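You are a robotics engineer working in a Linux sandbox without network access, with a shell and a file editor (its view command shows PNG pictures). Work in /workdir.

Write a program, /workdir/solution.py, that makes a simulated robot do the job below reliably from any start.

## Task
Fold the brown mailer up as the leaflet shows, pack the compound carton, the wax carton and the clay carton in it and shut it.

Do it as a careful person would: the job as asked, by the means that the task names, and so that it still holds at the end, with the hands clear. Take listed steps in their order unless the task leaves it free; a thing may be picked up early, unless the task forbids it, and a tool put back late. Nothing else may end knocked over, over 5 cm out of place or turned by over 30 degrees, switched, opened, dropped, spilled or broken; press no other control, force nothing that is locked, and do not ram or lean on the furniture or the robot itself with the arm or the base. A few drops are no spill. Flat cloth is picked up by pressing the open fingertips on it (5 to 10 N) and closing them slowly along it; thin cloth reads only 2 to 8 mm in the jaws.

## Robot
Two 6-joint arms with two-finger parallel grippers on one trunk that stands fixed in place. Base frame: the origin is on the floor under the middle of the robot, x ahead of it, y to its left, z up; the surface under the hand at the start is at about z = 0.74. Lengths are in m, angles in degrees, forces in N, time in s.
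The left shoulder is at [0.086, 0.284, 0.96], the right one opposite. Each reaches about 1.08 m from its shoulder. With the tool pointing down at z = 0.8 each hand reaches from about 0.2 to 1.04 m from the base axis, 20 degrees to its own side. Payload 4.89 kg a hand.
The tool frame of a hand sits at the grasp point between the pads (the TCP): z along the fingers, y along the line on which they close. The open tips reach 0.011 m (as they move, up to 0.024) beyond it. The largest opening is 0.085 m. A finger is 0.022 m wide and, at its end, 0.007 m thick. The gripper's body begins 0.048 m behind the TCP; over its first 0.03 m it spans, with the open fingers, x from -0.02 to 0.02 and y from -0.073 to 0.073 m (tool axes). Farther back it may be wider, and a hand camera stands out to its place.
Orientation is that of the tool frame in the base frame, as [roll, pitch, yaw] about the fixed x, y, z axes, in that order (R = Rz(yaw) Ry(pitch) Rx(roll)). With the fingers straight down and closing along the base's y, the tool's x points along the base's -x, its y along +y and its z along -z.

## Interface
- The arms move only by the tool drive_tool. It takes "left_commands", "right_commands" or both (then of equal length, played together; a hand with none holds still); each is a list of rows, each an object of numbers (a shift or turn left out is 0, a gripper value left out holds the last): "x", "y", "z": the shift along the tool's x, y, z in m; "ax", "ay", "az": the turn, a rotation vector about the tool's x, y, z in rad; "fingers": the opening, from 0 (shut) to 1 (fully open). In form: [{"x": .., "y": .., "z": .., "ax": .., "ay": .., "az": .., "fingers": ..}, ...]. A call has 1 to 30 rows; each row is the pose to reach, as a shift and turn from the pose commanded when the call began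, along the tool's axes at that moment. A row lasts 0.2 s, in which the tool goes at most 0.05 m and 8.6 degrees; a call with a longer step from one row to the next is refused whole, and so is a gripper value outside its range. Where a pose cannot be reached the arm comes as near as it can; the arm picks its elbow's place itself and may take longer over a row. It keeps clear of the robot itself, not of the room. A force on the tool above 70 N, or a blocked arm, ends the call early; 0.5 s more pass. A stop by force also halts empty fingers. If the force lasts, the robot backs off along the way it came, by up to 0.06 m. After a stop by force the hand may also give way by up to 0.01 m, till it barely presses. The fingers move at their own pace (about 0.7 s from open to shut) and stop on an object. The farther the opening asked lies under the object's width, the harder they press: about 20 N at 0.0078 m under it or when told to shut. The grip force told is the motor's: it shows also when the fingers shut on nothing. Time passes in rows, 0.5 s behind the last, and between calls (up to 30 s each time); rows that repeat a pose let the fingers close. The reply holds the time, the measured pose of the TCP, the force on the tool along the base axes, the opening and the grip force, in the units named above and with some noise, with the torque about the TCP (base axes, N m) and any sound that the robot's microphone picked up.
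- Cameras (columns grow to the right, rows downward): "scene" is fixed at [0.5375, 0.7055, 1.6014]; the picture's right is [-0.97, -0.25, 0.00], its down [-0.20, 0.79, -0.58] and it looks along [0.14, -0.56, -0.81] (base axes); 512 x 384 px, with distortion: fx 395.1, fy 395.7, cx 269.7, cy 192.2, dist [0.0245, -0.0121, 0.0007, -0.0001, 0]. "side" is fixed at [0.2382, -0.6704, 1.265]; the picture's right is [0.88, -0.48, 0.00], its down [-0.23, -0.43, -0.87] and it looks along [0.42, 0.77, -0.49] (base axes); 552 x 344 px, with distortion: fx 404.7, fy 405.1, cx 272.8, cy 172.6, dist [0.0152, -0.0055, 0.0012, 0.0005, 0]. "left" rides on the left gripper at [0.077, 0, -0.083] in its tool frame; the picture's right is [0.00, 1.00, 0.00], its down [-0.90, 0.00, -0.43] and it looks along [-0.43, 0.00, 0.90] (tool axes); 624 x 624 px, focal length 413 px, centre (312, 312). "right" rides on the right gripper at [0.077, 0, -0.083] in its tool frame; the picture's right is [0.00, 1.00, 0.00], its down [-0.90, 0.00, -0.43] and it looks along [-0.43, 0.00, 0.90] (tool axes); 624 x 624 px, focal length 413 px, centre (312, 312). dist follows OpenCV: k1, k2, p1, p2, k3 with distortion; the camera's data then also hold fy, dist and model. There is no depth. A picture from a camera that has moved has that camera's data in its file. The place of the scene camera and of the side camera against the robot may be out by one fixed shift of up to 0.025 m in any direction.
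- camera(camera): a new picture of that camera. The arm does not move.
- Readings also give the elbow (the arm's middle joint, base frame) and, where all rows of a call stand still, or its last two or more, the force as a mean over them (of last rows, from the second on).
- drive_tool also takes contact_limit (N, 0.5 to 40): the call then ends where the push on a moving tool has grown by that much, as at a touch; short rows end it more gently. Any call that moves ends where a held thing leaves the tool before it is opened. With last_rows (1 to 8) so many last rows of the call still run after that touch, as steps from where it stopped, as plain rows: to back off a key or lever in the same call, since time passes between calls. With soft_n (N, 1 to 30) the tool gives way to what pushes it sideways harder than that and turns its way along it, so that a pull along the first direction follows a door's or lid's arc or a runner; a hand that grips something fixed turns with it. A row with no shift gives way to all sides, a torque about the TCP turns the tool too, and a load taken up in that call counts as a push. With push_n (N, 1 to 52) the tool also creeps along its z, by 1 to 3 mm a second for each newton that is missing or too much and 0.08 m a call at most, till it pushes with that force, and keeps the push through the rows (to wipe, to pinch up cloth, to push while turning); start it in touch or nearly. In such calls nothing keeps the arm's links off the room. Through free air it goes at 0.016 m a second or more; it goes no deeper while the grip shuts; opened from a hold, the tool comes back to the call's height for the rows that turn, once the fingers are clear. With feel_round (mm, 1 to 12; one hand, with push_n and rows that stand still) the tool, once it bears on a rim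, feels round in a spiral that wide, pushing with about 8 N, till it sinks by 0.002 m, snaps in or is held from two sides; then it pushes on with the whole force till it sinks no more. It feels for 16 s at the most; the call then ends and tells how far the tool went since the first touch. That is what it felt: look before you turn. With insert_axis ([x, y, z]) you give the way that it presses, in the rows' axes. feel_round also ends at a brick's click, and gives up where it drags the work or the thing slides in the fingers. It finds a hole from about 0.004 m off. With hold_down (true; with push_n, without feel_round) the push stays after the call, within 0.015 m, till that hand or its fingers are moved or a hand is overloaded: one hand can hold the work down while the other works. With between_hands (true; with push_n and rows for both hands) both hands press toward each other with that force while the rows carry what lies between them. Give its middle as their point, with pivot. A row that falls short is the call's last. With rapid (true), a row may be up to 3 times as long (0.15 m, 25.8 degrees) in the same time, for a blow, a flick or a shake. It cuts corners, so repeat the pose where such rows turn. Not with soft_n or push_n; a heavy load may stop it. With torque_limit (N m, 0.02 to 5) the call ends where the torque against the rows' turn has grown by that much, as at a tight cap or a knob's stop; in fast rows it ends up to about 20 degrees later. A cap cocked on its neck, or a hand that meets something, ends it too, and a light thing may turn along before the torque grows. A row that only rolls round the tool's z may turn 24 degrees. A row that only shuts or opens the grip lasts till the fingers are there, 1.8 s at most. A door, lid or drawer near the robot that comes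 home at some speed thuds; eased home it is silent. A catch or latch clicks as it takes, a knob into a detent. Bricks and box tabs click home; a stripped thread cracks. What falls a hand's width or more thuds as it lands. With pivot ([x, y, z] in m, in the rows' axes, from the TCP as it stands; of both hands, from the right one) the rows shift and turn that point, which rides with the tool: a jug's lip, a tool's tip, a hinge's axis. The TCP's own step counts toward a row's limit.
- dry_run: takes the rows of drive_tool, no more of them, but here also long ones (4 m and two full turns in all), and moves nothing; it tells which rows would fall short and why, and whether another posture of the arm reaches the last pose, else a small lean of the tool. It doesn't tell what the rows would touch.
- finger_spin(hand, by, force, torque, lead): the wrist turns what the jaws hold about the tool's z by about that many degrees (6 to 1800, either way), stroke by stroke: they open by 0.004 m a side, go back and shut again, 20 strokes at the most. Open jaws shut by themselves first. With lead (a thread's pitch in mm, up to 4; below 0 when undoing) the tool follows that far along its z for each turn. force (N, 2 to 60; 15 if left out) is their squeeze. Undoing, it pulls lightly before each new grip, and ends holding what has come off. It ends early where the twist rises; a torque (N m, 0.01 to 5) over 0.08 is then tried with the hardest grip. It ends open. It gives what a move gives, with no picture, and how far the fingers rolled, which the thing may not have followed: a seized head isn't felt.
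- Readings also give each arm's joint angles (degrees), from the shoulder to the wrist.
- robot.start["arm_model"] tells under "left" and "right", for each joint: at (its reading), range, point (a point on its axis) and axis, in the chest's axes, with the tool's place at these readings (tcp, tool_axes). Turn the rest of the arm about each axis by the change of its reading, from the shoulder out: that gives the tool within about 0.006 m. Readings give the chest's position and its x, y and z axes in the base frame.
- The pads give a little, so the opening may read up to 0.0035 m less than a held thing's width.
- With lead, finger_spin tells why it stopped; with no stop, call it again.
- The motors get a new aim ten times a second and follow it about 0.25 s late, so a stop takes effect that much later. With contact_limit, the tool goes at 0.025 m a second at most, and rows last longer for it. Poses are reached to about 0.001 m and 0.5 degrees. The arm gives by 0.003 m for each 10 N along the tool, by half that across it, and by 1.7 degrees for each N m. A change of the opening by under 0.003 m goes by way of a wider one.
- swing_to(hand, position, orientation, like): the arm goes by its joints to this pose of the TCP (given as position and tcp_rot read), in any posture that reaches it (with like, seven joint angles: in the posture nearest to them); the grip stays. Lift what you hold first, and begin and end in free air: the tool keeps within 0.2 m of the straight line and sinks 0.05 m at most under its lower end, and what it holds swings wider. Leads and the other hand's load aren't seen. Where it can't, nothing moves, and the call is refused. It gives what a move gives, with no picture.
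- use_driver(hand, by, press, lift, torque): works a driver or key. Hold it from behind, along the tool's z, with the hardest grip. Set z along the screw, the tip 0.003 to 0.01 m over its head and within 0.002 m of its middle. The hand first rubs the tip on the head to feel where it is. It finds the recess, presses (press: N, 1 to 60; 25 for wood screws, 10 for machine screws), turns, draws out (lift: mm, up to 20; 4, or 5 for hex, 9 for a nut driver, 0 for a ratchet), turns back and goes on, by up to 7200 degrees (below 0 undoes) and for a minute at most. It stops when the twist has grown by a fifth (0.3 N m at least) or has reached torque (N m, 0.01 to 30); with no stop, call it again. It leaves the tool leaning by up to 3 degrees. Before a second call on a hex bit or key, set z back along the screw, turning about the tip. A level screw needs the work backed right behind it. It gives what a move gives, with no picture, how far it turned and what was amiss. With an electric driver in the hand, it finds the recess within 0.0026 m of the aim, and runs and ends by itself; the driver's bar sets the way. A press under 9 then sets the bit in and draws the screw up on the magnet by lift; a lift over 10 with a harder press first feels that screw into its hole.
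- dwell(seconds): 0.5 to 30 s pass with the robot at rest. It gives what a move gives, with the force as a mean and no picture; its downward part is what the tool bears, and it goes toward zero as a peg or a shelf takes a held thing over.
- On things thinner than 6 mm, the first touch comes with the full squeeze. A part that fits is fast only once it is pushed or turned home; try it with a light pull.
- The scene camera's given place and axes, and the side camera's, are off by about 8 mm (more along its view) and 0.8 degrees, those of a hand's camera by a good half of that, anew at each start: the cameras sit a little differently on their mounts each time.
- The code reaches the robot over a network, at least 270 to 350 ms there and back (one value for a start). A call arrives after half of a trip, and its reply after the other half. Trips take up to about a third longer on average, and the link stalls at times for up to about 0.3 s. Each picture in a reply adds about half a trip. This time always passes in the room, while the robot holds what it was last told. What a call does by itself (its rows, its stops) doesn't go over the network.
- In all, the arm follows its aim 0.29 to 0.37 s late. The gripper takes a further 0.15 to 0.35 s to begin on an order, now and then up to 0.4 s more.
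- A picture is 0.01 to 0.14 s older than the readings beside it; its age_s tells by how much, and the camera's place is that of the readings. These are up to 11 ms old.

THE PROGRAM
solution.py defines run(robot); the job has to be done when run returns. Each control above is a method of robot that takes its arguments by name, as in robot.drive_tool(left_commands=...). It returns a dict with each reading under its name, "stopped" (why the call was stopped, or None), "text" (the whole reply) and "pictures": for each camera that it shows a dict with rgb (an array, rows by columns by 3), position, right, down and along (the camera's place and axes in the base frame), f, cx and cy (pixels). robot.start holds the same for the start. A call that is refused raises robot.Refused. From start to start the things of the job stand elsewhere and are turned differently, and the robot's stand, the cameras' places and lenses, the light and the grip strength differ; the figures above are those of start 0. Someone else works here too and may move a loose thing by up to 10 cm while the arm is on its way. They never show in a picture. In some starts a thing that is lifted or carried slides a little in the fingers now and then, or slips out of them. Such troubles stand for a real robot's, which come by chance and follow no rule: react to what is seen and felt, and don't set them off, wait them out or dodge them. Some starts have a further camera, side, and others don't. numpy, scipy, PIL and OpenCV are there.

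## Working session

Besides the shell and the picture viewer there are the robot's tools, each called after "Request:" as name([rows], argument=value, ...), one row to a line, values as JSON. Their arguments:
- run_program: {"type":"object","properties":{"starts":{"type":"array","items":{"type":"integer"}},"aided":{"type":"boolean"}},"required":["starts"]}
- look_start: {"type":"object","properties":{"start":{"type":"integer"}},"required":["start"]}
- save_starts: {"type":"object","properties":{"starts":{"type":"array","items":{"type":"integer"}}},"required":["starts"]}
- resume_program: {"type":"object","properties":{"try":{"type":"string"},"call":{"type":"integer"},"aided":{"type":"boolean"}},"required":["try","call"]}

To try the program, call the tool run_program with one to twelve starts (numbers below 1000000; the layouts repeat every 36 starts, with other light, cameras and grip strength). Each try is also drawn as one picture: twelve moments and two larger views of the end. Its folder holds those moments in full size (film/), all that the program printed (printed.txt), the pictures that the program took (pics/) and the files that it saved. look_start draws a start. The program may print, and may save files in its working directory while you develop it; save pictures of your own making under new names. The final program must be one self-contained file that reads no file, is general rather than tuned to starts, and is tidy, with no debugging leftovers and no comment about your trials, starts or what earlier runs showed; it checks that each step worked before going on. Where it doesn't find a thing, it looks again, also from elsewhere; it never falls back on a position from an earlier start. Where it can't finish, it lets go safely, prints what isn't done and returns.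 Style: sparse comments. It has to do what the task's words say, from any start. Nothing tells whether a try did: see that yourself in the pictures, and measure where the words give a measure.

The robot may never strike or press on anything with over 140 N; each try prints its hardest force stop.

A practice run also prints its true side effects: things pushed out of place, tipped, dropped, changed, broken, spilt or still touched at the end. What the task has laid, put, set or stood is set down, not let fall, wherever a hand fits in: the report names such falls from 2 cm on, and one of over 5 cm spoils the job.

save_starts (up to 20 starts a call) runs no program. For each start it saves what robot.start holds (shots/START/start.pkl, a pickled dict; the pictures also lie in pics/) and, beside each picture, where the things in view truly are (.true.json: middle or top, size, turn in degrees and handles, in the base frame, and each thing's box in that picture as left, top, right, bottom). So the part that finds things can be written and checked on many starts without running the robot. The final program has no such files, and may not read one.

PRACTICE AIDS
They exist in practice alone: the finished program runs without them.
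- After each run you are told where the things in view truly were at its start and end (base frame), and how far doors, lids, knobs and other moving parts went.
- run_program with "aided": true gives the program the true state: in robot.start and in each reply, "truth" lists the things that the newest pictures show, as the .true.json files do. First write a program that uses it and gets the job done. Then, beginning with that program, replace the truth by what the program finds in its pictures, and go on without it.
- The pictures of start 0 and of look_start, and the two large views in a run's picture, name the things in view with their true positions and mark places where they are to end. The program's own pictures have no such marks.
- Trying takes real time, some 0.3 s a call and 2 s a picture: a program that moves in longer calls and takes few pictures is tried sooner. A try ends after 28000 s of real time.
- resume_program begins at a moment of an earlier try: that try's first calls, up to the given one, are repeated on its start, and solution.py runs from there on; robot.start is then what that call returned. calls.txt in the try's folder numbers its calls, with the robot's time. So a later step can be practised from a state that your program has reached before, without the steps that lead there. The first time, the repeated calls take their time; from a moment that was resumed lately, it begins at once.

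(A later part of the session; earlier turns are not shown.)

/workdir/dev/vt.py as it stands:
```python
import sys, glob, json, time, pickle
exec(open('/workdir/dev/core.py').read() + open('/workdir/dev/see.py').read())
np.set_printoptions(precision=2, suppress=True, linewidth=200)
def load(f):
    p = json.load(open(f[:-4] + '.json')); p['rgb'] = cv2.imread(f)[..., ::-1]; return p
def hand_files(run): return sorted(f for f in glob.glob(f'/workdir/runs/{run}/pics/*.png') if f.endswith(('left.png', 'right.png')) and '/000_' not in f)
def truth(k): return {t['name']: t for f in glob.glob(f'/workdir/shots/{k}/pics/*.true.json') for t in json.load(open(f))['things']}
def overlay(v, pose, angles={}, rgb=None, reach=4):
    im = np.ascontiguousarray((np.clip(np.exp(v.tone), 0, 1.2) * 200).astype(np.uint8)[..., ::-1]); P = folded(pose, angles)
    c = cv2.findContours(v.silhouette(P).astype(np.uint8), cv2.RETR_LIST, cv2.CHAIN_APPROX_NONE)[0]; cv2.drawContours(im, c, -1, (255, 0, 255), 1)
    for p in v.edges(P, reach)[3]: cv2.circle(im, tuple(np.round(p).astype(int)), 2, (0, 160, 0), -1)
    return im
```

```bash
cd /workdir
grep -hE "done|ear |back  |o90|lifted|hold  |fix" runs/012_start6/printed.txt runs/015_start6/printed.txt runs/018_start6/printed.txt | cut -c1-190
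```

```text
      fix [-3. 12.] 0.0
   21 hold     l(10 47 4.2) f(3.0 -1.2 44.1) r(41 -165 28.5) f(-0.2 0.3 -0.1) |  | off [ 0. -0.] 0
   42 lifted   r(40 -142 73.0) f(-0.1 1.0 0.2) | F41 | off [0. 0.] 0
   55 done     r(51 -121 72.1) f(-0.6 0.4 -0.2) | F82 lfe-10 rfe-10 | off [0. 0.] 0
   84 lifted   r(121 265 105.1) f(-0.6 -0.2 0.7) | B9 Lid-2 Tk1 | off [-1.  0.] 1
  105 hold     l(-224 -0 3.6) f(10.4 -2.4 44.6) r(83 277 107.5) f(0.0 0.1 -0.1) |  | off [-1.  2.] 1
  122 done     r(226 150 149.8) f(-1.0 -1.3 -1.2) | lbe-6 rbe-6 | off [-1. -1.] 0
  134 hold     l(-45 -5 5.9) f(5.7 -1.1 39.9) | B78 | off [1. 0.] 0
  145 ear      r(201 20 51.8) f(-0.5 -0.4 -0.3) | rbe79 | off [-1. -0.] 0
  156 ear      r(199 -21 50.9) f(0.8 0.2 -0.1) | F73 rfe80 | off [-1. -0.] 0
  172 hold     l(-230 -21 142.1) f(0.1 -0.3 0.0) r(46 -5 5.8) f(-4.0 -1.4 39.7) |  | off [-1.  0.] 0
  184 ear      l(-200 19 51.3) f(0.9 0.5 0.2) | lbe79 | off [0. 0.] 0
  194 ear      l(-197 -20 49.5) f(-0.5 0.6 0.0) | lfe81 | off [-0.  0.] 0
  215 lifted   l(-265 1 70.7) f(0.8 -0.9 -0.3) | lT0 lI33 | off [ 1. -0.] 0
  222 o90      l(-141 -10 79.0) f(-1.0 -0.7 1.7) | lO64 lT10 lI65 | off [ 1. -0.] 0
  224 o90      l(-68 -11 98.3) f(-1.3 0.4 1.4) | F73 B71 lfe100 rfe80 lbe99 rbe79 lO93 lT10 lI60 | off [0. 0.] 0
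  227 back     l(-241 -12 60.1) f(-0.7 0.0 0.3) | lfe81 lbe79 lO45 lT1 lI34 | off [0. 0.] 0
  242 hold     l(-45 -4 5.8) f(6.4 0.6 39.2) r(230 -18 141.7) f(0.1 -0.0 -0.1) |  | off [0. 0.] 0
  264 lifted   r(266 1 70.1) f(0.3 0.7 0.7) | rT2 rI32 | off [-1. -0.] 0
  273 o90      r(67 -9 99.0) f(1.4 -0.2 1.6) | B70 rfe98 rbe97 rO92 rT11 rI58 | off [-1. -0.] 0
  276 back     r(239 -8 59.9) f(0.9 -0.8 0.2) | rfe80 rO45 rT3 rI33 | off [-1. -0.] 0
  300 hold     l(-110 -0 68.5) f(0.7 -3.5 24.1) g67.0 r(241 -6 59.9) f(0.0 -0.1 0.2) | F92 B92 lfe84 lO0 | off [0. 2.] 0
      fix [0.5 2.1] 0.0
  303 o90      r(140 -11 81.6) f(0.4 0.1 0.5) g64.4 | rfe89 rbe89 rO76 rT7 rI45 rW-2 | off [0. 1.] 0
  339 hold     l(-240 -8 43.6) f(-0.0 -0.1 -0.0) r(103 1 87.9) f(-5.7 -0.5 24.4) g62.2 | F81 B79 rfe81 rbe83 lO11 rO52 rT28 rI85 | off [10.  3.] 0
      fix [10.1  2.8] 0.0
  342 o90      l(-139 -10 81.7) f(-0.0 0.4 1.1) g64.5 | lfe86 lbe86 rbe85 lO74 lT6 lI51 rI86 rW-1 | off [0. 0.] 0
  310 hold     l(-100 0 69.4) f(1.6 -5.3 24.4) g65.5 r(241 -6 59.6) f(-0.1 0.0 -0.3) | B92 lbe97 | off [0. 2.] 0
      fix [0.2 2.5] 0.0
  314 o90      r(138 -10 81.9) f(0.9 0.8 1.1) g64.3 | rfe89 lbe96 rbe89 rO76 rT7 rI46 | off [0. 0.] 0
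      fix [-0.4 11.6] -2.0
  372 hold     l(-250 -29 44.8) f(0.2 -0.1 0.1) r(105 -1 76.8) f(-0.4 -0.6 25.1) g65.7 |  | off [0. 1.] 0
  375 o90      l(-139 -11 81.6) f(-0.6 0.3 1.1) g63.9 | lfe89 lbe89 lO79 lT4 lI42 | off [0. 0.] 0
```

```bash
cd /workdir; ls dev; wc -l dev/*.py; cat dev/core.py
```

```text
aid.py
b.sh
core.py
e1.py
e10.py
e11.py
e12.py
e13.py
e2.py
e3.py
e4.py
e5.py
e6.py
e7.py
e8.py
e9.py
e9b.py
ears.state
fold.py
geo.py
lib0.py
m.png
m2.png
maps.py
mont.py
packed.state
s.sh
see.py
side.state
sim.py
t.py
tucked.state
v1.py
v2.py
v3.py
v4.py
vt.py
walls.state
    46 dev/aid.py
   174 dev/core.py
    38 dev/e1.py
     8 dev/e10.py
     6 dev/e11.py
    11 dev/e12.py
     8 dev/e13.py
     5 dev/e2.py
     7 dev/e3.py
     4 dev/e4.py
    11 dev/e5.py
    15 dev/e6.py
    19 dev/e7.py
    15 dev/e8.py
    16 dev/e9.py
    10 dev/e9b.py
   369 dev/fold.py
    24 dev/geo.py
   108 dev/lib0.py
    20 dev/maps.py
    20 dev/mont.py
   215 dev/see.py
   312 dev/sim.py
   598 dev/t.py
    19 dev/v1.py
    11 dev/v2.py
    17 dev/v3.py
    17 dev/v4.py
    12 dev/vt.py
  2135 total
"""Fold the mailer, pack the three cartons and shut it.

Places are in mm. A waypoint is (x, y, z, spin, lean x, lean y, opening): the point between the finger tips,
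the hand's turn about the vertical, the way its body leans from there in degrees, and the jaws' opening.
The mailer's frame has its origin under the middle of the base, x to the right and y toward the lid.
"""
import re

import cv2
import numpy as np
from scipy.optimize import least_squares
from scipy.spatial.transform import Rotation as Rot

HAND = {1: 'right', -1: 'left'}
ARM_BASE = {1: np.array([60., -420.]), -1: np.array([60., 420.])}
DOWN = np.diag([-1., 1., -1.])


class Failed(Exception):
    pass


def cos(deg):
    return np.cos(np.radians(deg))


def sin(deg):
    return np.sin(np.radians(deg))


def wrap(deg, period=360):
    return (deg + period / 2) % period - period / 2


def turn2(deg):
    return np.array([[cos(deg), -sin(deg)], [sin(deg), cos(deg)]])


def attitude(w):
    return Rot.from_rotvec([-w[5], w[4], 0], degrees=True).as_matrix() @ Rot.from_euler('z', w[3], degrees=True).as_matrix() @ DOWN


def tip_ahead(opening):
    return np.sqrt(57.5 ** 2 - (opening / 2 - 5.6) ** 2) - 34


def tcp_of(w):
    R = attitude(w)
    return w[:3] - tip_ahead(w[6]) * R[:, 2], R


def waypoint_of(p, R, opening):
    up = -R[:, 2]
    lean = up[:2] / max(np.hypot(*up[:2]), 1e-9) * np.degrees(np.arccos(min(up[2], 1)))
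    twist = Rot.from_rotvec([-lean[1], lean[0], 0], degrees=True).as_matrix().T @ R @ DOWN
    return np.r_[p + tip_ahead(opening) * R[:, 2], np.degrees(np.arctan2(twist[1, 0], twist[0, 0])), lean, opening]


class Frame:
    """A place and heading on the table. With side -1, waypoints are mirrored to the left half."""

    def __init__(self, xy, yaw, z):
        self.origin, self.yaw = np.r_[xy[:2], z].astype(float), float(yaw)

    def vector(self, v, side=1):
        return np.r_[turn2(self.yaw) @ [side * v[0], v[1]], v[2]]

    def point(self, p, side=1):
        return self.origin + self.vector(p, side)

    def local(self, p, side=1):
        return self.unturn(np.asarray(p[:3]) - self.origin, side)

    def unturn(self, v, side=1):
        return np.r_[turn2(-self.yaw) @ v[:2] * [side, 1], v[2]]

    def __call__(self, side, x, y, z, spin=0, lx=0, ly=0, opening=0):
        return np.r_[self.point((x, y, z), side), side * spin + self.yaw + 90, self.vector((lx, ly, 0), side)[:2], opening]


class Arms:
    def __init__(self, robot):
        self.robot, self.last, self.clicks = robot, robot.start, 0
        self.aim = {s: self.measured(s, min(self.gap(s), 85)) for s in HAND}
        self.asked = {s: self.aim[s][6] for s in HAND}

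    def read(self, s, key):
        return self.last[f'{HAND[s]}_{key}']

    def gap(self, s):
        return 1000 * self.read(s, 'finger_gap')

    def force(self, s):
        return np.array(self.last.get(HAND[s] + '_mean force', self.read(s, 'wrist_force')))

    def measured(self, s, opening=None):
        R = Rot.from_euler('xyz', self.read(s, 'tcp_rot'), degrees=True).as_matrix()
        return waypoint_of(1000 * np.array(self.read(s, 'position')), R, self.aim[s][6] if opening is None else opening)

    def tip(self, s):
        return self.measured(s)[:3]

    def moved(self, s, by, lean=0):
        w = self.aim[s].copy()
        w[:3] += by
        w[4:6] += lean
        return w

    def steps(self, s, points, step):
        out, a = [], self.aim[s]
        for b in points:
            n = max(1, int(np.ceil(np.linalg.norm(b[:3] - a[:3]) / step - 1e-3)))
            while True:
                part = [a + (b - a) * k / n for k in range(n + 1)]
                poses = [tcp_of(w) for w in part]
                if all(np.linalg.norm(p - q) < 48 and np.trace(P.T @ Q) > 1 + 2 * cos(8.3) for (p, P), (q, Q) in zip(poses, poses[1:])):
                    break
                n += 1
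            out += part[1:]
            a = b
        return out

    def rows(self, s, points, grip, final):
        p0, R0 = tcp_of(self.aim[s])
        rows = []
        for w in points:
            p, R = tcp_of(w)
            values = np.r_[R0.T @ (p - p0) / 1000, Rot.from_matrix(R0.T @ R).as_rotvec()]
            rows.append(dict(zip(('x', 'y', 'z', 'ax', 'ay', 'az'), values.round(7).tolist())))
            opening = w[6] if grip is None else grip
            change, left = abs(opening - self.asked[s]), abs(opening - final) if grip is None else 0
            if min(change, left) >= 3.2 or left < .01 and change > .7:
                self.asked[s] = opening
                rows[-1]['fingers'] = float(np.clip(opening / 85, 0, 1))
        return rows

    def move(self, paths, step=45, wait=0, grip=None, along=None, carrying=False, **options):
        """Play each hand's waypoints; `grip` overrides the opening asked. False if the call was stopped."""
        for _ in range(12):
            paths = {s: self.steps(s, points, step) for s, points in paths.items()}
            n = max(map(len, paths.values()))
            paths = {s: v + v[-1:] * (n - len(v)) for s, v in paths.items()}
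            for s, v in paths.items():
                part = (v + v[-1:] * wait)[:30]
                options[HAND[s] + '_commands'] = self.rows(s, part, grip, v[-1][6])
                if along is not None:
                    options['insert_axis'] = (attitude(self.aim[s]).T @ along).tolist()
                self.aim[s] = part[-1]
            self.last = self.robot.drive_tool(**options)
            self.clicks += str(self.last.get('heard')).count('click')
            stopped, done = self.last['stopped'], 30 if n + wait > 30 else None
            if not stopped and 'push_n' not in options and any(np.linalg.norm(self.tip(s) - self.aim[s][:3]) > 25 for s in paths):
                self.aim = {s: self.measured(s) for s in HAND}
                raise Failed('an arm fell short')
            for s in HAND if stopped else paths:
                if stopped or 'push_n' in options or wait and not done and np.linalg.norm(self.force(s)) < 1.2:
                    self.aim[s] = self.measured(s)
            if stopped:
                self.asked.update({s: -9 for s in paths if any('fingers' in row for row in options[HAND[s] + '_commands'])})
                if carrying or 'left the tool' not in stopped:
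                    return False
                row = re.search(r'row (\d+)', stopped)
                done = max(1, int(row[1]) - 1 if row else 1)
            if not done:
                return True
            paths = {s: v[min(done, n - 1):] for s, v in paths.items()}
        return False

    def go(self, s, *points, **options):
        return self.move({s: points}, **options)

    def picture(self, camera):
        return self.robot.camera(camera=camera)['pictures'][camera]
```

```bash
cd /workdir; cat dev/fold.py
```

```text
HINGE = np.array([69, 76.5])


def upright(deg):
    """The (y, z) direction that leans so far toward the mailer's front."""
    return np.array([-sin(deg), cos(deg)])


def inner_finger(x, z, lean, opening):
    return x + opening / 2 * cos(lean), -10, z - opening / 2 * sin(lean), 0, lean, 0, opening


def raising(a):
    r = np.interp(a, (4, 25, 45), (138, 112, 102))
    return inner_finger(108.2 + r * cos(a) + 6 * sin(a), r * sin(a) - cos(a), np.interp(a, (40, 90), (45, 40)), np.interp(a, (45, 85), (0, 64)))


class Job:
    def __init__(self, robot):
        self.arms = Arms(robot)
        self.box = None
        self.holder = None

    def log(self, *a, **k):
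        pass

    def go(self, s, *points, **options):
        return self.arms.go(s, *(self.box(s, *p) for p in points), **options)

    def both(self, paths, **options):
        return self.arms.move({s: [self.box(s, *p) for p in points] for s, points in paths.items()}, **options)

    def tip(self, s):
        return self.box.local(self.arms.tip(s), s)

    def force(self, s):
        return self.box.unturn(self.arms.force(s), s)

    def touch_down(self, s, depth, step=1.5):
        if self.arms.go(s, self.arms.moved(s, [0, 0, -depth]), step=step, contact_limit=3):
            raise Failed('the finger found nothing to touch')

    def press(self, s, newtons, touch=True):
        """Hold the card down from just above it. The arm gives outward under load, so draw it in meanwhile."""
        arms = self.arms
        if touch:
            self.touch_down(s, 22, 2)
        start = arms.tip(s)
        inward = ARM_BASE[s] - start[:2]
        ramp = [arms.moved(s, np.r_[inward / np.linalg.norm(inward) * .12 * newtons * k, 0]) for k in (0, .2, .45, .65, .8, .9, 1)]
        arms.go(s, *ramp, wait=3, push_n=newtons, along=[0, 0, -1], hold_down=True)
        self.holder = s, start[:2], self.box.origin[:2].copy(), newtons
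        self.follow()

    def follow(self):
        s, start, origin, _ = self.holder
        self.box.origin[:2] = origin + self.arms.tip(s)[:2] - start

    def ease(self, s, newtons, rise):
        arms = self.arms
        outward = arms.tip(s)[:2] - ARM_BASE[s]
        eased = np.r_[outward / np.linalg.norm(outward) * .12 * newtons, .45 * newtons]
        arms.go(s, arms.moved(s, eased / 2), arms.moved(s, eased), arms.moved(s, eased + [0, 0, rise]), wait=2)

    def release(self):
        self.follow()
        (s, _, _, newtons), self.holder = self.holder, None
        self.ease(s, newtons, 15)

    def lift_edge(self, s, edge, normal, hinge, pose, newtons, marks, lean=0):
        """Press a finger's side on a panel's cut edge and carry the edge up round its crease by friction."""
        edge, normal, arm = np.array(edge, float), np.array(normal, float), np.subtract(edge, hinge)
        arms, radius = self.arms, np.linalg.norm(arm)
        outward = arm / radius
        self.go(s, (*edge - normal * 14, 9, *pose), wait=2)
        self.touch_down(s, 12)
        self.follow()
        z = self.tip(s)[2]
        self.go(s, (*edge - normal * 14, z + 3, *pose), (*edge + normal * 20, z + 3, *pose), (*edge + normal * 20, z - 2.5, *pose), wait=2)
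        self.go(s, (*edge + normal * 15, z - 2.9, *pose), wait=6, push_n=newtons, along=-self.box.vector((*normal, 0), s))
        self.log('edge')

        def radial(a):
            return self.box.vector((*outward * cos(a), sin(a)), s)

        def facing(a):
            return radial(a) if normal @ outward else self.box.vector((*normal, 0), s)

        reached = 0
        for a, b in zip((0, *marks), marks):
            arc = [arms.moved(s, radius * (radial(t) - radial(a)), -lean * (t - a) * radial(0)[:2]) for t in np.linspace(a, b, 7)[1:]]
            arms.go(s, *arc, wait=2, push_n=newtons, along=-facing((a + b) / 2))
            self.log(f'lift{b:.0f}')
            if np.linalg.norm(arms.tip(s) - arc[-1][:3]) > 7:
                break
            reached = b
        arms.go(s, *(arms.moved(s, radius * (radial(b - d) - radial(b)) + off * facing(b - d)) for d, off in ((b / 8, 2), (b / 4, 6), (b / 2.5, 25))), wait=1)
        return reached

    def slide(self, poses, depth=6, step=4, **kw):
        """Press lightly on the blank with both hands and take it through the given frames."""
        arms = self.arms
        mean = (self.box.yaw + poses[-1].yaw) / 2
        across = turn2(-90 - mean) @ [125, 0]

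        def spot(frame, s, z):
            w = frame(1, *s * across, z)
            w[3:6] = frame.yaw - mean, 0, -12 * s
            return w
        arms.move({s: [spot(self.box, s, 60), spot(self.box, s, 10)] for s in HAND}, wait=2)
        for s in HAND:
            self.touch_down(s, 16, 2)
        z = {s: self.tip(s)[2] - depth for s in HAND}
        arms.move({s: [spot(self.box, s, z[s])] for s in HAND}, wait=2)
        self.log('pressed')
        arms.move({s: [spot(f, s, z[s]) for f in poses] for s in HAND}, step=step, wait=2, **kw)
        self.box = poses[-1]
        self.log('slid')
        arms.move({s: [spot(self.box, s, 10), spot(self.box, s, 50)] for s in HAND}, wait=1)

    def front_wall(self):
        self.both({-1: [(-10, 45, 40, 0, 25, 5), (-10, 45, 12, 0, 25, 5)], 1: [(40, -165, 30, 0)]}, wait=2)
        self.press(-1, 45)
        self.log('hold', 1)
        self.lift_edge(1, (40, -144), (0, -1), (40, -69), (0,), 11, (20, 40, 60, 80))
        self.log('lifted', 1)

        def at(a):
            return 40, -69 - 62 * cos(a) - 11 * sin(a), 1.5 + 62 * sin(a) - 7 * cos(a), 0, np.interp(a, (60, 110), (0, 20)), -25
        self.go(1, (40, -168, 25, 0, 0, -25), (40, -158, 9, 0, 0, -25), at(16), *map(at, (30, 45, 60, 75, 90, 105, 120, 135)), step=15, wait=2)
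        self.log('f135', 1)
        for a in 145, 155:
            self.go(1, at(a), step=5, wait=3)
            self.log(f'f{a}')
        self.go(1, *map(at, (130, 100)), (50, -120, 70, 0, 20, -10), step=20, wait=1)
        self.log('done', 1)
        self.go(1, (110, -120, 130, 0, 20, -10), (125, 200, 130, 70, 12), (115, 296, 30, 90))

    def hold_flap(self, s):
        self.go(s, (230, 0, 130, 90, 18, 0, 70), (225, 0, 12, 90, 18, 0, 70), wait=2)
        self.press(s, 45)
        self.log('hold', 1)

    def back_wall(self):
        self.release()
        self.go(-1, (10, -8, 30, 0, 0, -15, 80), (10, -8, 12, 0, 0, -15, 80), wait=2)
        self.press(-1, 50)
        for _ in range(3):
            if self.lift_edge(1, (92, 292), (1, 0), (92, 69), (90, 0, -8), 8, (22, 44, 62), .4) >= 44:
                break
        else:
            raise Failed('back')
        self.log('lifted', 1)

        def at(a, r, x, lx=12, ly=15, spin=0):
            return x, 69 + r * cos(a) + 12 * sin(a), r * sin(a) - 8 * cos(a), spin, lx, ly

        def peg(a, x=None):
            return at(a, 232, x or np.interp(a, (25, 70), (84, 70)), 40, np.interp(a, (40, 100), (0, 15)), 90)
        self.go(1, peg(25, 135), peg(6, 135), peg(6), *map(peg, range(15, 101, 8)), wait=1)
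        self.log('b100', 1)
        self.go(1, *map(peg, range(90, 29, -12)))
        self.log('rest')
        self.release()
        self.go(-1, (40, -8, 125, 0, 15, -15, 70))
        self.hold_flap(-1)
        self.go(1, *map(peg, range(40, 113, 9)), at(122, 200, 50, 30, 18, 60), at(124, 150, 20, 18, 18, 30))
        self.log('b115', 1)
        self.go(1, at(126, 110, -10), at(128, 64, -30), step=25, wait=2)
        self.log('slid', 1)
        for a in 145, 156:
            self.go(1, at(a, 64, -30), step=5, wait=3)
            self.log(f'b{a}')
        self.go(1, at(128, 64, -30), at(122, 150, 20, 18, 18), at(115, 215, 60, 35, 18), at(95, 232, 70, 40, 15), at(72, 232, 80, 40, 10), at(70, 220, 190, 40, 10), (225, 150, 150, 0, 40, 10), step=35, wait=1)
        self.log('done', 1)

    def hold_base(self, s, newtons):
        self.both({s: [(60, -5, 130, 90, 15), (45, -5, 40, 90, 15), (45, -5, 12, 90, 15)]}, wait=2)
        self.press(s, newtons)
        self.log('hold', 1)

    def ears(self, s):
        def at(end, a):
            ly = np.interp(a, (0, 45, 90, 155), (22, 0, -3, -10) if end > 0 else (-24, -6, 0, 4))
            return 105 + 45 * cos(a) + 8 * sin(a), end * (73 - 45 * sin(a) + 8 * cos(a)), 30, -90, 59, ly
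        for end in 1, -1:
            self.follow()
            self.go(s, (225, end * 110, 90, *at(end, -30)[3:]), (180, end * 122, 35, *at(end, -30)[3:]), *(at(end, a) for a in range(-30, 100, 15)), step=25, wait=2)
            self.log('e90', 1)
            self.go(s, *(at(end, a) for a in (105, 120, 135, 145, 158)), wait=3)
            self.log('e160', 1)
            self.go(s, *(at(end, a) for a in (135, 110, 85, 65)), (200, end * 20, 50, -90, 59, 0), wait=1)
            self.log('ear', 1)

    def hold_ears(self, s):
        """Draw the front and back wall upright by the top edges of their ears, and hold the mailer down there."""
        self.go(s, (113, 0, 130, 90, 0, 0, 85), (113, 0, 90, 90, 0, 0, 85), wait=3)
        for opening, low in (50, 65), (62, 68):
            self.go(s, (113, 0, 88, 90, 0, 0, 85), wait=2)
            self.touch_down(s, 26, 2)
            self.log('ears')
            z = self.tip(s)[2] - 3
            self.go(s, *((113 - inward, 0, z + (low - z) * k, 90, 0, 0, 85 + (opening - 85) * k) for k, inward in ((0, 0), (.4, 0), (.55, 6), (.7, 12), (1, 12))), wait=3)
            self.log('drawn', 1)
            if opening == 50:
                self.go(s, (101, 0, 88, 90, 0, 0, opening))
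        self.press(s, 25, False)
        self.log('hold', 2)

    def side_lift(self, s):
        self.go(s, (250, 0, 90, -60, 30), (250, 0, 30, -90))
        for _ in range(3):
            if self.lift_edge(s, (264.5, 0), (1, 0), (186.6, 0), (-90,), 8, (25, 50, 75)) >= 50:
                break
        else:
            raise Failed('side')
        self.log('lifted', 1)

    def side_raise(self, s):
        def at(a):
            r = np.interp(a, (4, 25, 45), (138, 112, 108))
            return 108.2 + r * cos(a) + 6 * sin(a), -10, r * sin(a) - cos(a), 0, 45
        self.go(s, (295, -10, 50, -20, 35), (285, -10, 9, 0, 45), *map(at, range(4, 117, 7)), step=20, wait=3)
        self.log('o90', 1)
        self.go(s, *map(at, range(105, 30, -10)), (240, -10, 60, 0, 45), wait=1)
        self.log('back', 1)

    def side_wall(self, s):
        def rolling(a):
            lean, r = np.interp(a, (0, 90, 135, 180), (40, 32, 15, 0)), np.interp(a, (0, 60, 90, 180), (27, 46, 50, 46))
            off = np.interp(a, (0, 60), (8, 1.5))
            x, z = np.interp(a, (90, 120), (108.2, 101.3)) - r * sin(a) + off * cos(a), 75 + r * cos(a) + off * sin(a)
            return inner_finger(x, z, lean, 64 if a < 90 else (110.5 - x) / cos(lean))
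        self.go(s, *map(raising, range(36, 91, 9)), step=20, wait=2)
        self.log('o90', 1)
        for aa in (15, 30, 45, 60, 75, 90), (100, 110, 120, 130), (140, 150, 160), (170, 180):
            self.go(s, *map(rolling, aa), step=6, wait=2)
            self.log(f'r{aa[-1]}', 1)
        other = self.holder[0]
        if self.arms.aim[other][6] < 20:
            self.arms.go(other, np.r_[self.arms.aim[other][:6], 26], wait=2)
        self.release()
        self.go(other, (104, -10, 105, self.spin(other), 0, 0, 40), (110, -25, 160, self.spin(other), 0, -5, 20))
        return self.seat_tabs(s)

    def spin(self, s):
        return s * (self.arms.aim[s][3] - self.box.yaw - 90)

    def seat_tabs(self, s):
        """With the jaws loosely round the double wall, press its top down with the palm till both tabs click."""
        arms = self.arms
        arms.clicks = 0
        self.go(s, (105, -10, 14, 0, 0, 0, 7.5), step=4, wait=2)
        self.log('down')
        for opening in 7.5, 4, 8, 11.5, 7, 1, 8.5:
            arms.go(s, np.r_[arms.aim[s][:6], opening], wait=9, push_n=52, along=[0, 0, -1])
            self.log('pushed', 1)
            if arms.clicks < 2:
                arms.go(s, arms.moved(s, [0, 0, -4]), step=1.5, wait=3)
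                self.log('more', 1)
            if arms.clicks >= 2:
                break
        arms.go(s, arms.aim[s], wait=6, push_n=25, along=[0, 0, -1], hold_down=True)
        self.box.origin += self.box.vector((self.tip(s)[0] - 105, 0, 0), s)
        self.holder = s, arms.tip(s)[:2], self.box.origin[:2].copy(), 25
        self.log('seated', 2)
        return arms.clicks >= 2

    def swap(self, s):
        """Let the other hand go and hold the base with this one."""
        self.release()
        self.both({-s: [(60, -5, 130, 90, 15), (230, -20, 140, 0, 30)], s: [(230, -20, 140, 0, 30), (200, -10, 140, 90, 15)]})
        self.hold_base(s, 40)

    def grasp(self, s, place, size):
        arms, width = self.arms, size[1]
        at = Frame(place.origin, wrap(place.yaw, 180) - 90, place.origin[2])
        arms.go(s, at(1, 0, 0, 70, 0, 0, -6, width + 26), wait=1)
        arms.go(s, at(1, 0, 0, 28, 0, 0, -6, width + 26))
        if not arms.go(s, at(1, 0, 0, 7, 0, 0, -6, width + 26), step=5, contact_limit=6):
            return False
        arms.go(s, at(1, 0, 0, 4.5, 0, 0, -6, width), grip=0, wait=4)
        self.log('grasp')
        return abs(arms.gap(s) - width) < 5 and arms.go(s, at(1, 0, 0, 120, 0, 0, -6, width), grip=0, carrying=True)

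    def put_in(self, s, size, x, aside):
        arms, width = self.arms, size[1]
        self.go(s, (x, 3, 120, 0, 0, -6, width), (x, 3, 95, 0, 0, -6, width), grip=0, carrying=True, wait=2)
        self.log('over', 1)
        self.go(s, (x, 3, 30, 0, 0, -6, width), grip=0, carrying=True, step=5, contact_limit=5)
        self.go(s, (x, 3, 4, 0, 0, -6, width), grip=0, carrying=True, step=3, contact_limit=4)
        self.log('set', 1)
        z = self.tip(s)[2]
        self.go(s, (x, 3, z + 1, 0, 0, -6, width + 7), wait=2)
        self.go(s, (x, 3, 40, 0, 0, -6, width + 7), step=15)
        if aside:
            near, far = (v - width / 2 - 14 for v in (x - 6, aside))
            self.go(s, (near, 3, 40, 0, 0, -6), wait=2)
            self.go(s, (near, 3, 9, 0, 0, -6), (far, 3, 9, 0, 0, -6), step=6, wait=2)
            self.log('aside', 1)
            self.go(s, (far - 6, 3, 12, 0, 0, -6), (far - 6, 3, 40, 0, 0, -6))
        self.go(s, (self.tip(s)[0], -5, 125, 0, 0, -6, arms.aim[s][6]))

    def hold_wall(self, s):
        self.go(s, (140, -35, 140, 90, 14, 0, 54), (109.5, -31, 92, 90, 14, 0, 54), wait=2)
        self.press(s, 40)
        self.log('hold', 1)

    def wing(self, s):
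        """Sweep a wing round with one finger, then pinch it flat against the lid so that it stays square."""
        def at(a):
            pad = 69 - 46 * sin(a) + 1.5 * cos(a) + np.interp(a, (70, 100), (7, 0))
            opening = np.interp(a, (70, 90, 130, 160), (50, 96 - pad, 90 - pad, 71.4 - pad))
            return 102.7 + 46 * cos(a) + 1.5 * sin(a), pad + opening / 2, 128, 90, 59, 0, opening
        self.go(s, (250, 20, 190, 45, 40, 0, 50), (225, 135, 170, 90, 59, 0, 50), *map(at, range(-40, 91, 10)), step=30, wait=1)
        self.log('w90', 1)
        self.go(s, *map(at, (100, 110, 120, 130, 140, 150, 164)), wait=5)
        self.log('w160', 1)
        self.go(s, *map(at, (150, 135, 120, 105, 90, 75)), (200, 50, 170, 90, 59, 0, 52), (230, -20, 200, 45, 30, 0, 52))
        self.log('wing', 1)

    def tuck(self, s):
        """Bend the tuck forward in the jaws, no farther than needed: its spring is what keeps the lid shut."""
        def at(lid, bend, opening=0):
            return 10, *HINGE + 134.5 * upright(lid) + 30 * upright(lid + bend), 90, 0, -lid - bend, opening
        self.go(s, (150, 0, 300, 90, 0, 0, 70), (10, 72, 295, 90, 0, 0, 70), at(-1, 1, 70), wait=1)
        self.go(s, at(0, 0), wait=4)
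        self.log('grip', 1)
        self.go(s, *(at(-18 * k, 95 * k) for k in np.linspace(0, 1, 15)), wait=2)
        self.log('bent', 1)
        self.go(s, at(-10, 75), at(0, 58), at(8, 49), at(10, 48), at(3, 48, 30), at(1, 48, 60), wait=1)
        self.arms.go(s, self.arms.moved(s, self.box.vector((0, *50 * upright(48)))))
        self.log('tuck', 1)

    def shut(self, s):
        """One finger bends the tuck in past the front wall while the other closes the lid. The other hand backs the mailer."""
        def on_lid(lid, r):
            return HINGE + r * upright(lid) + 1.5 * upright(lid - 90)

        def on_tuck(lid, tuck):
            return HINGE + 134.5 * upright(lid) + np.interp(lid, (30, 55), (44, 41)) * upright(lid + tuck) + 1.5 * upright(lid + tuck - 90)

        def leading(lid, tuck, rise=0):
            return 0, *on_tuck(lid, tuck) + (35, rise), 90, 0, 0, 70

        def steering(lid, tuck):
            a, b = on_lid(lid, 98), on_tuck(lid, tuck)
            return 0, *(a + b) / 2 + (np.interp(tuck, (85, 105), (0, 3)), 0), 90, 0, np.degrees(np.arctan2(b[1] - a[1], a[0] - b[0])), np.linalg.norm(b - a)

        def closing(lid, lean, opening):
            return 0, *on_lid(lid, 98) + opening / 2 * upright(90 - lean), 90, 0, lean, opening
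        self.go(s, (0, 0, 290, 90, 0, 0, 70), leading(0, 45, 50), leading(0, 45, 20), wait=1)
        self.go(s, *(leading(a, t) for a, t in ((0, 50), (0, 60), (1, 70), (5, 77), (15, 80), (25, 82), (36, 85))), step=8, wait=1)
        self.log('l40', 1)
        self.go(-s, (230, 60, 130, 90, 50, 20), (160, 115, 70, 90, 50, 20), (0, 105, 55, 90, 50, 20))
        self.go(-s, (0, 82, 55, 90, 50, 20), step=8, wait=1)
        self.log('fence', 1)
        self.go(s, *(steering(a, t) for a, t in ((38, 92), (41, 102), (45, 109), (50, 112))), step=6, wait=2)
        self.log('l55', 1)
        self.go(s, *(steering(a, np.interp(a, (60, 68), (112, 106))) for a in range(52, 69, 2)), wait=2)
        self.log('l70', 1)
        self.go(s, closing(69, -12, 60), closing(70, 3, 70), closing(72, 12, 70), wait=1)
        self.log('l73', 1)
        self.go(s, *(closing(a, 12, 70) for a in range(75, 94, 2)), wait=3)
        self.log('l91', 1)
        self.go(-s, (0, 105, 60, 90, 50, 20), (200, 110, 130, 90, 40, 10))
        self.arms.go(s, self.arms.moved(s, [0, 0, 80]), wait=3)
        self.log('shut', 2)
```

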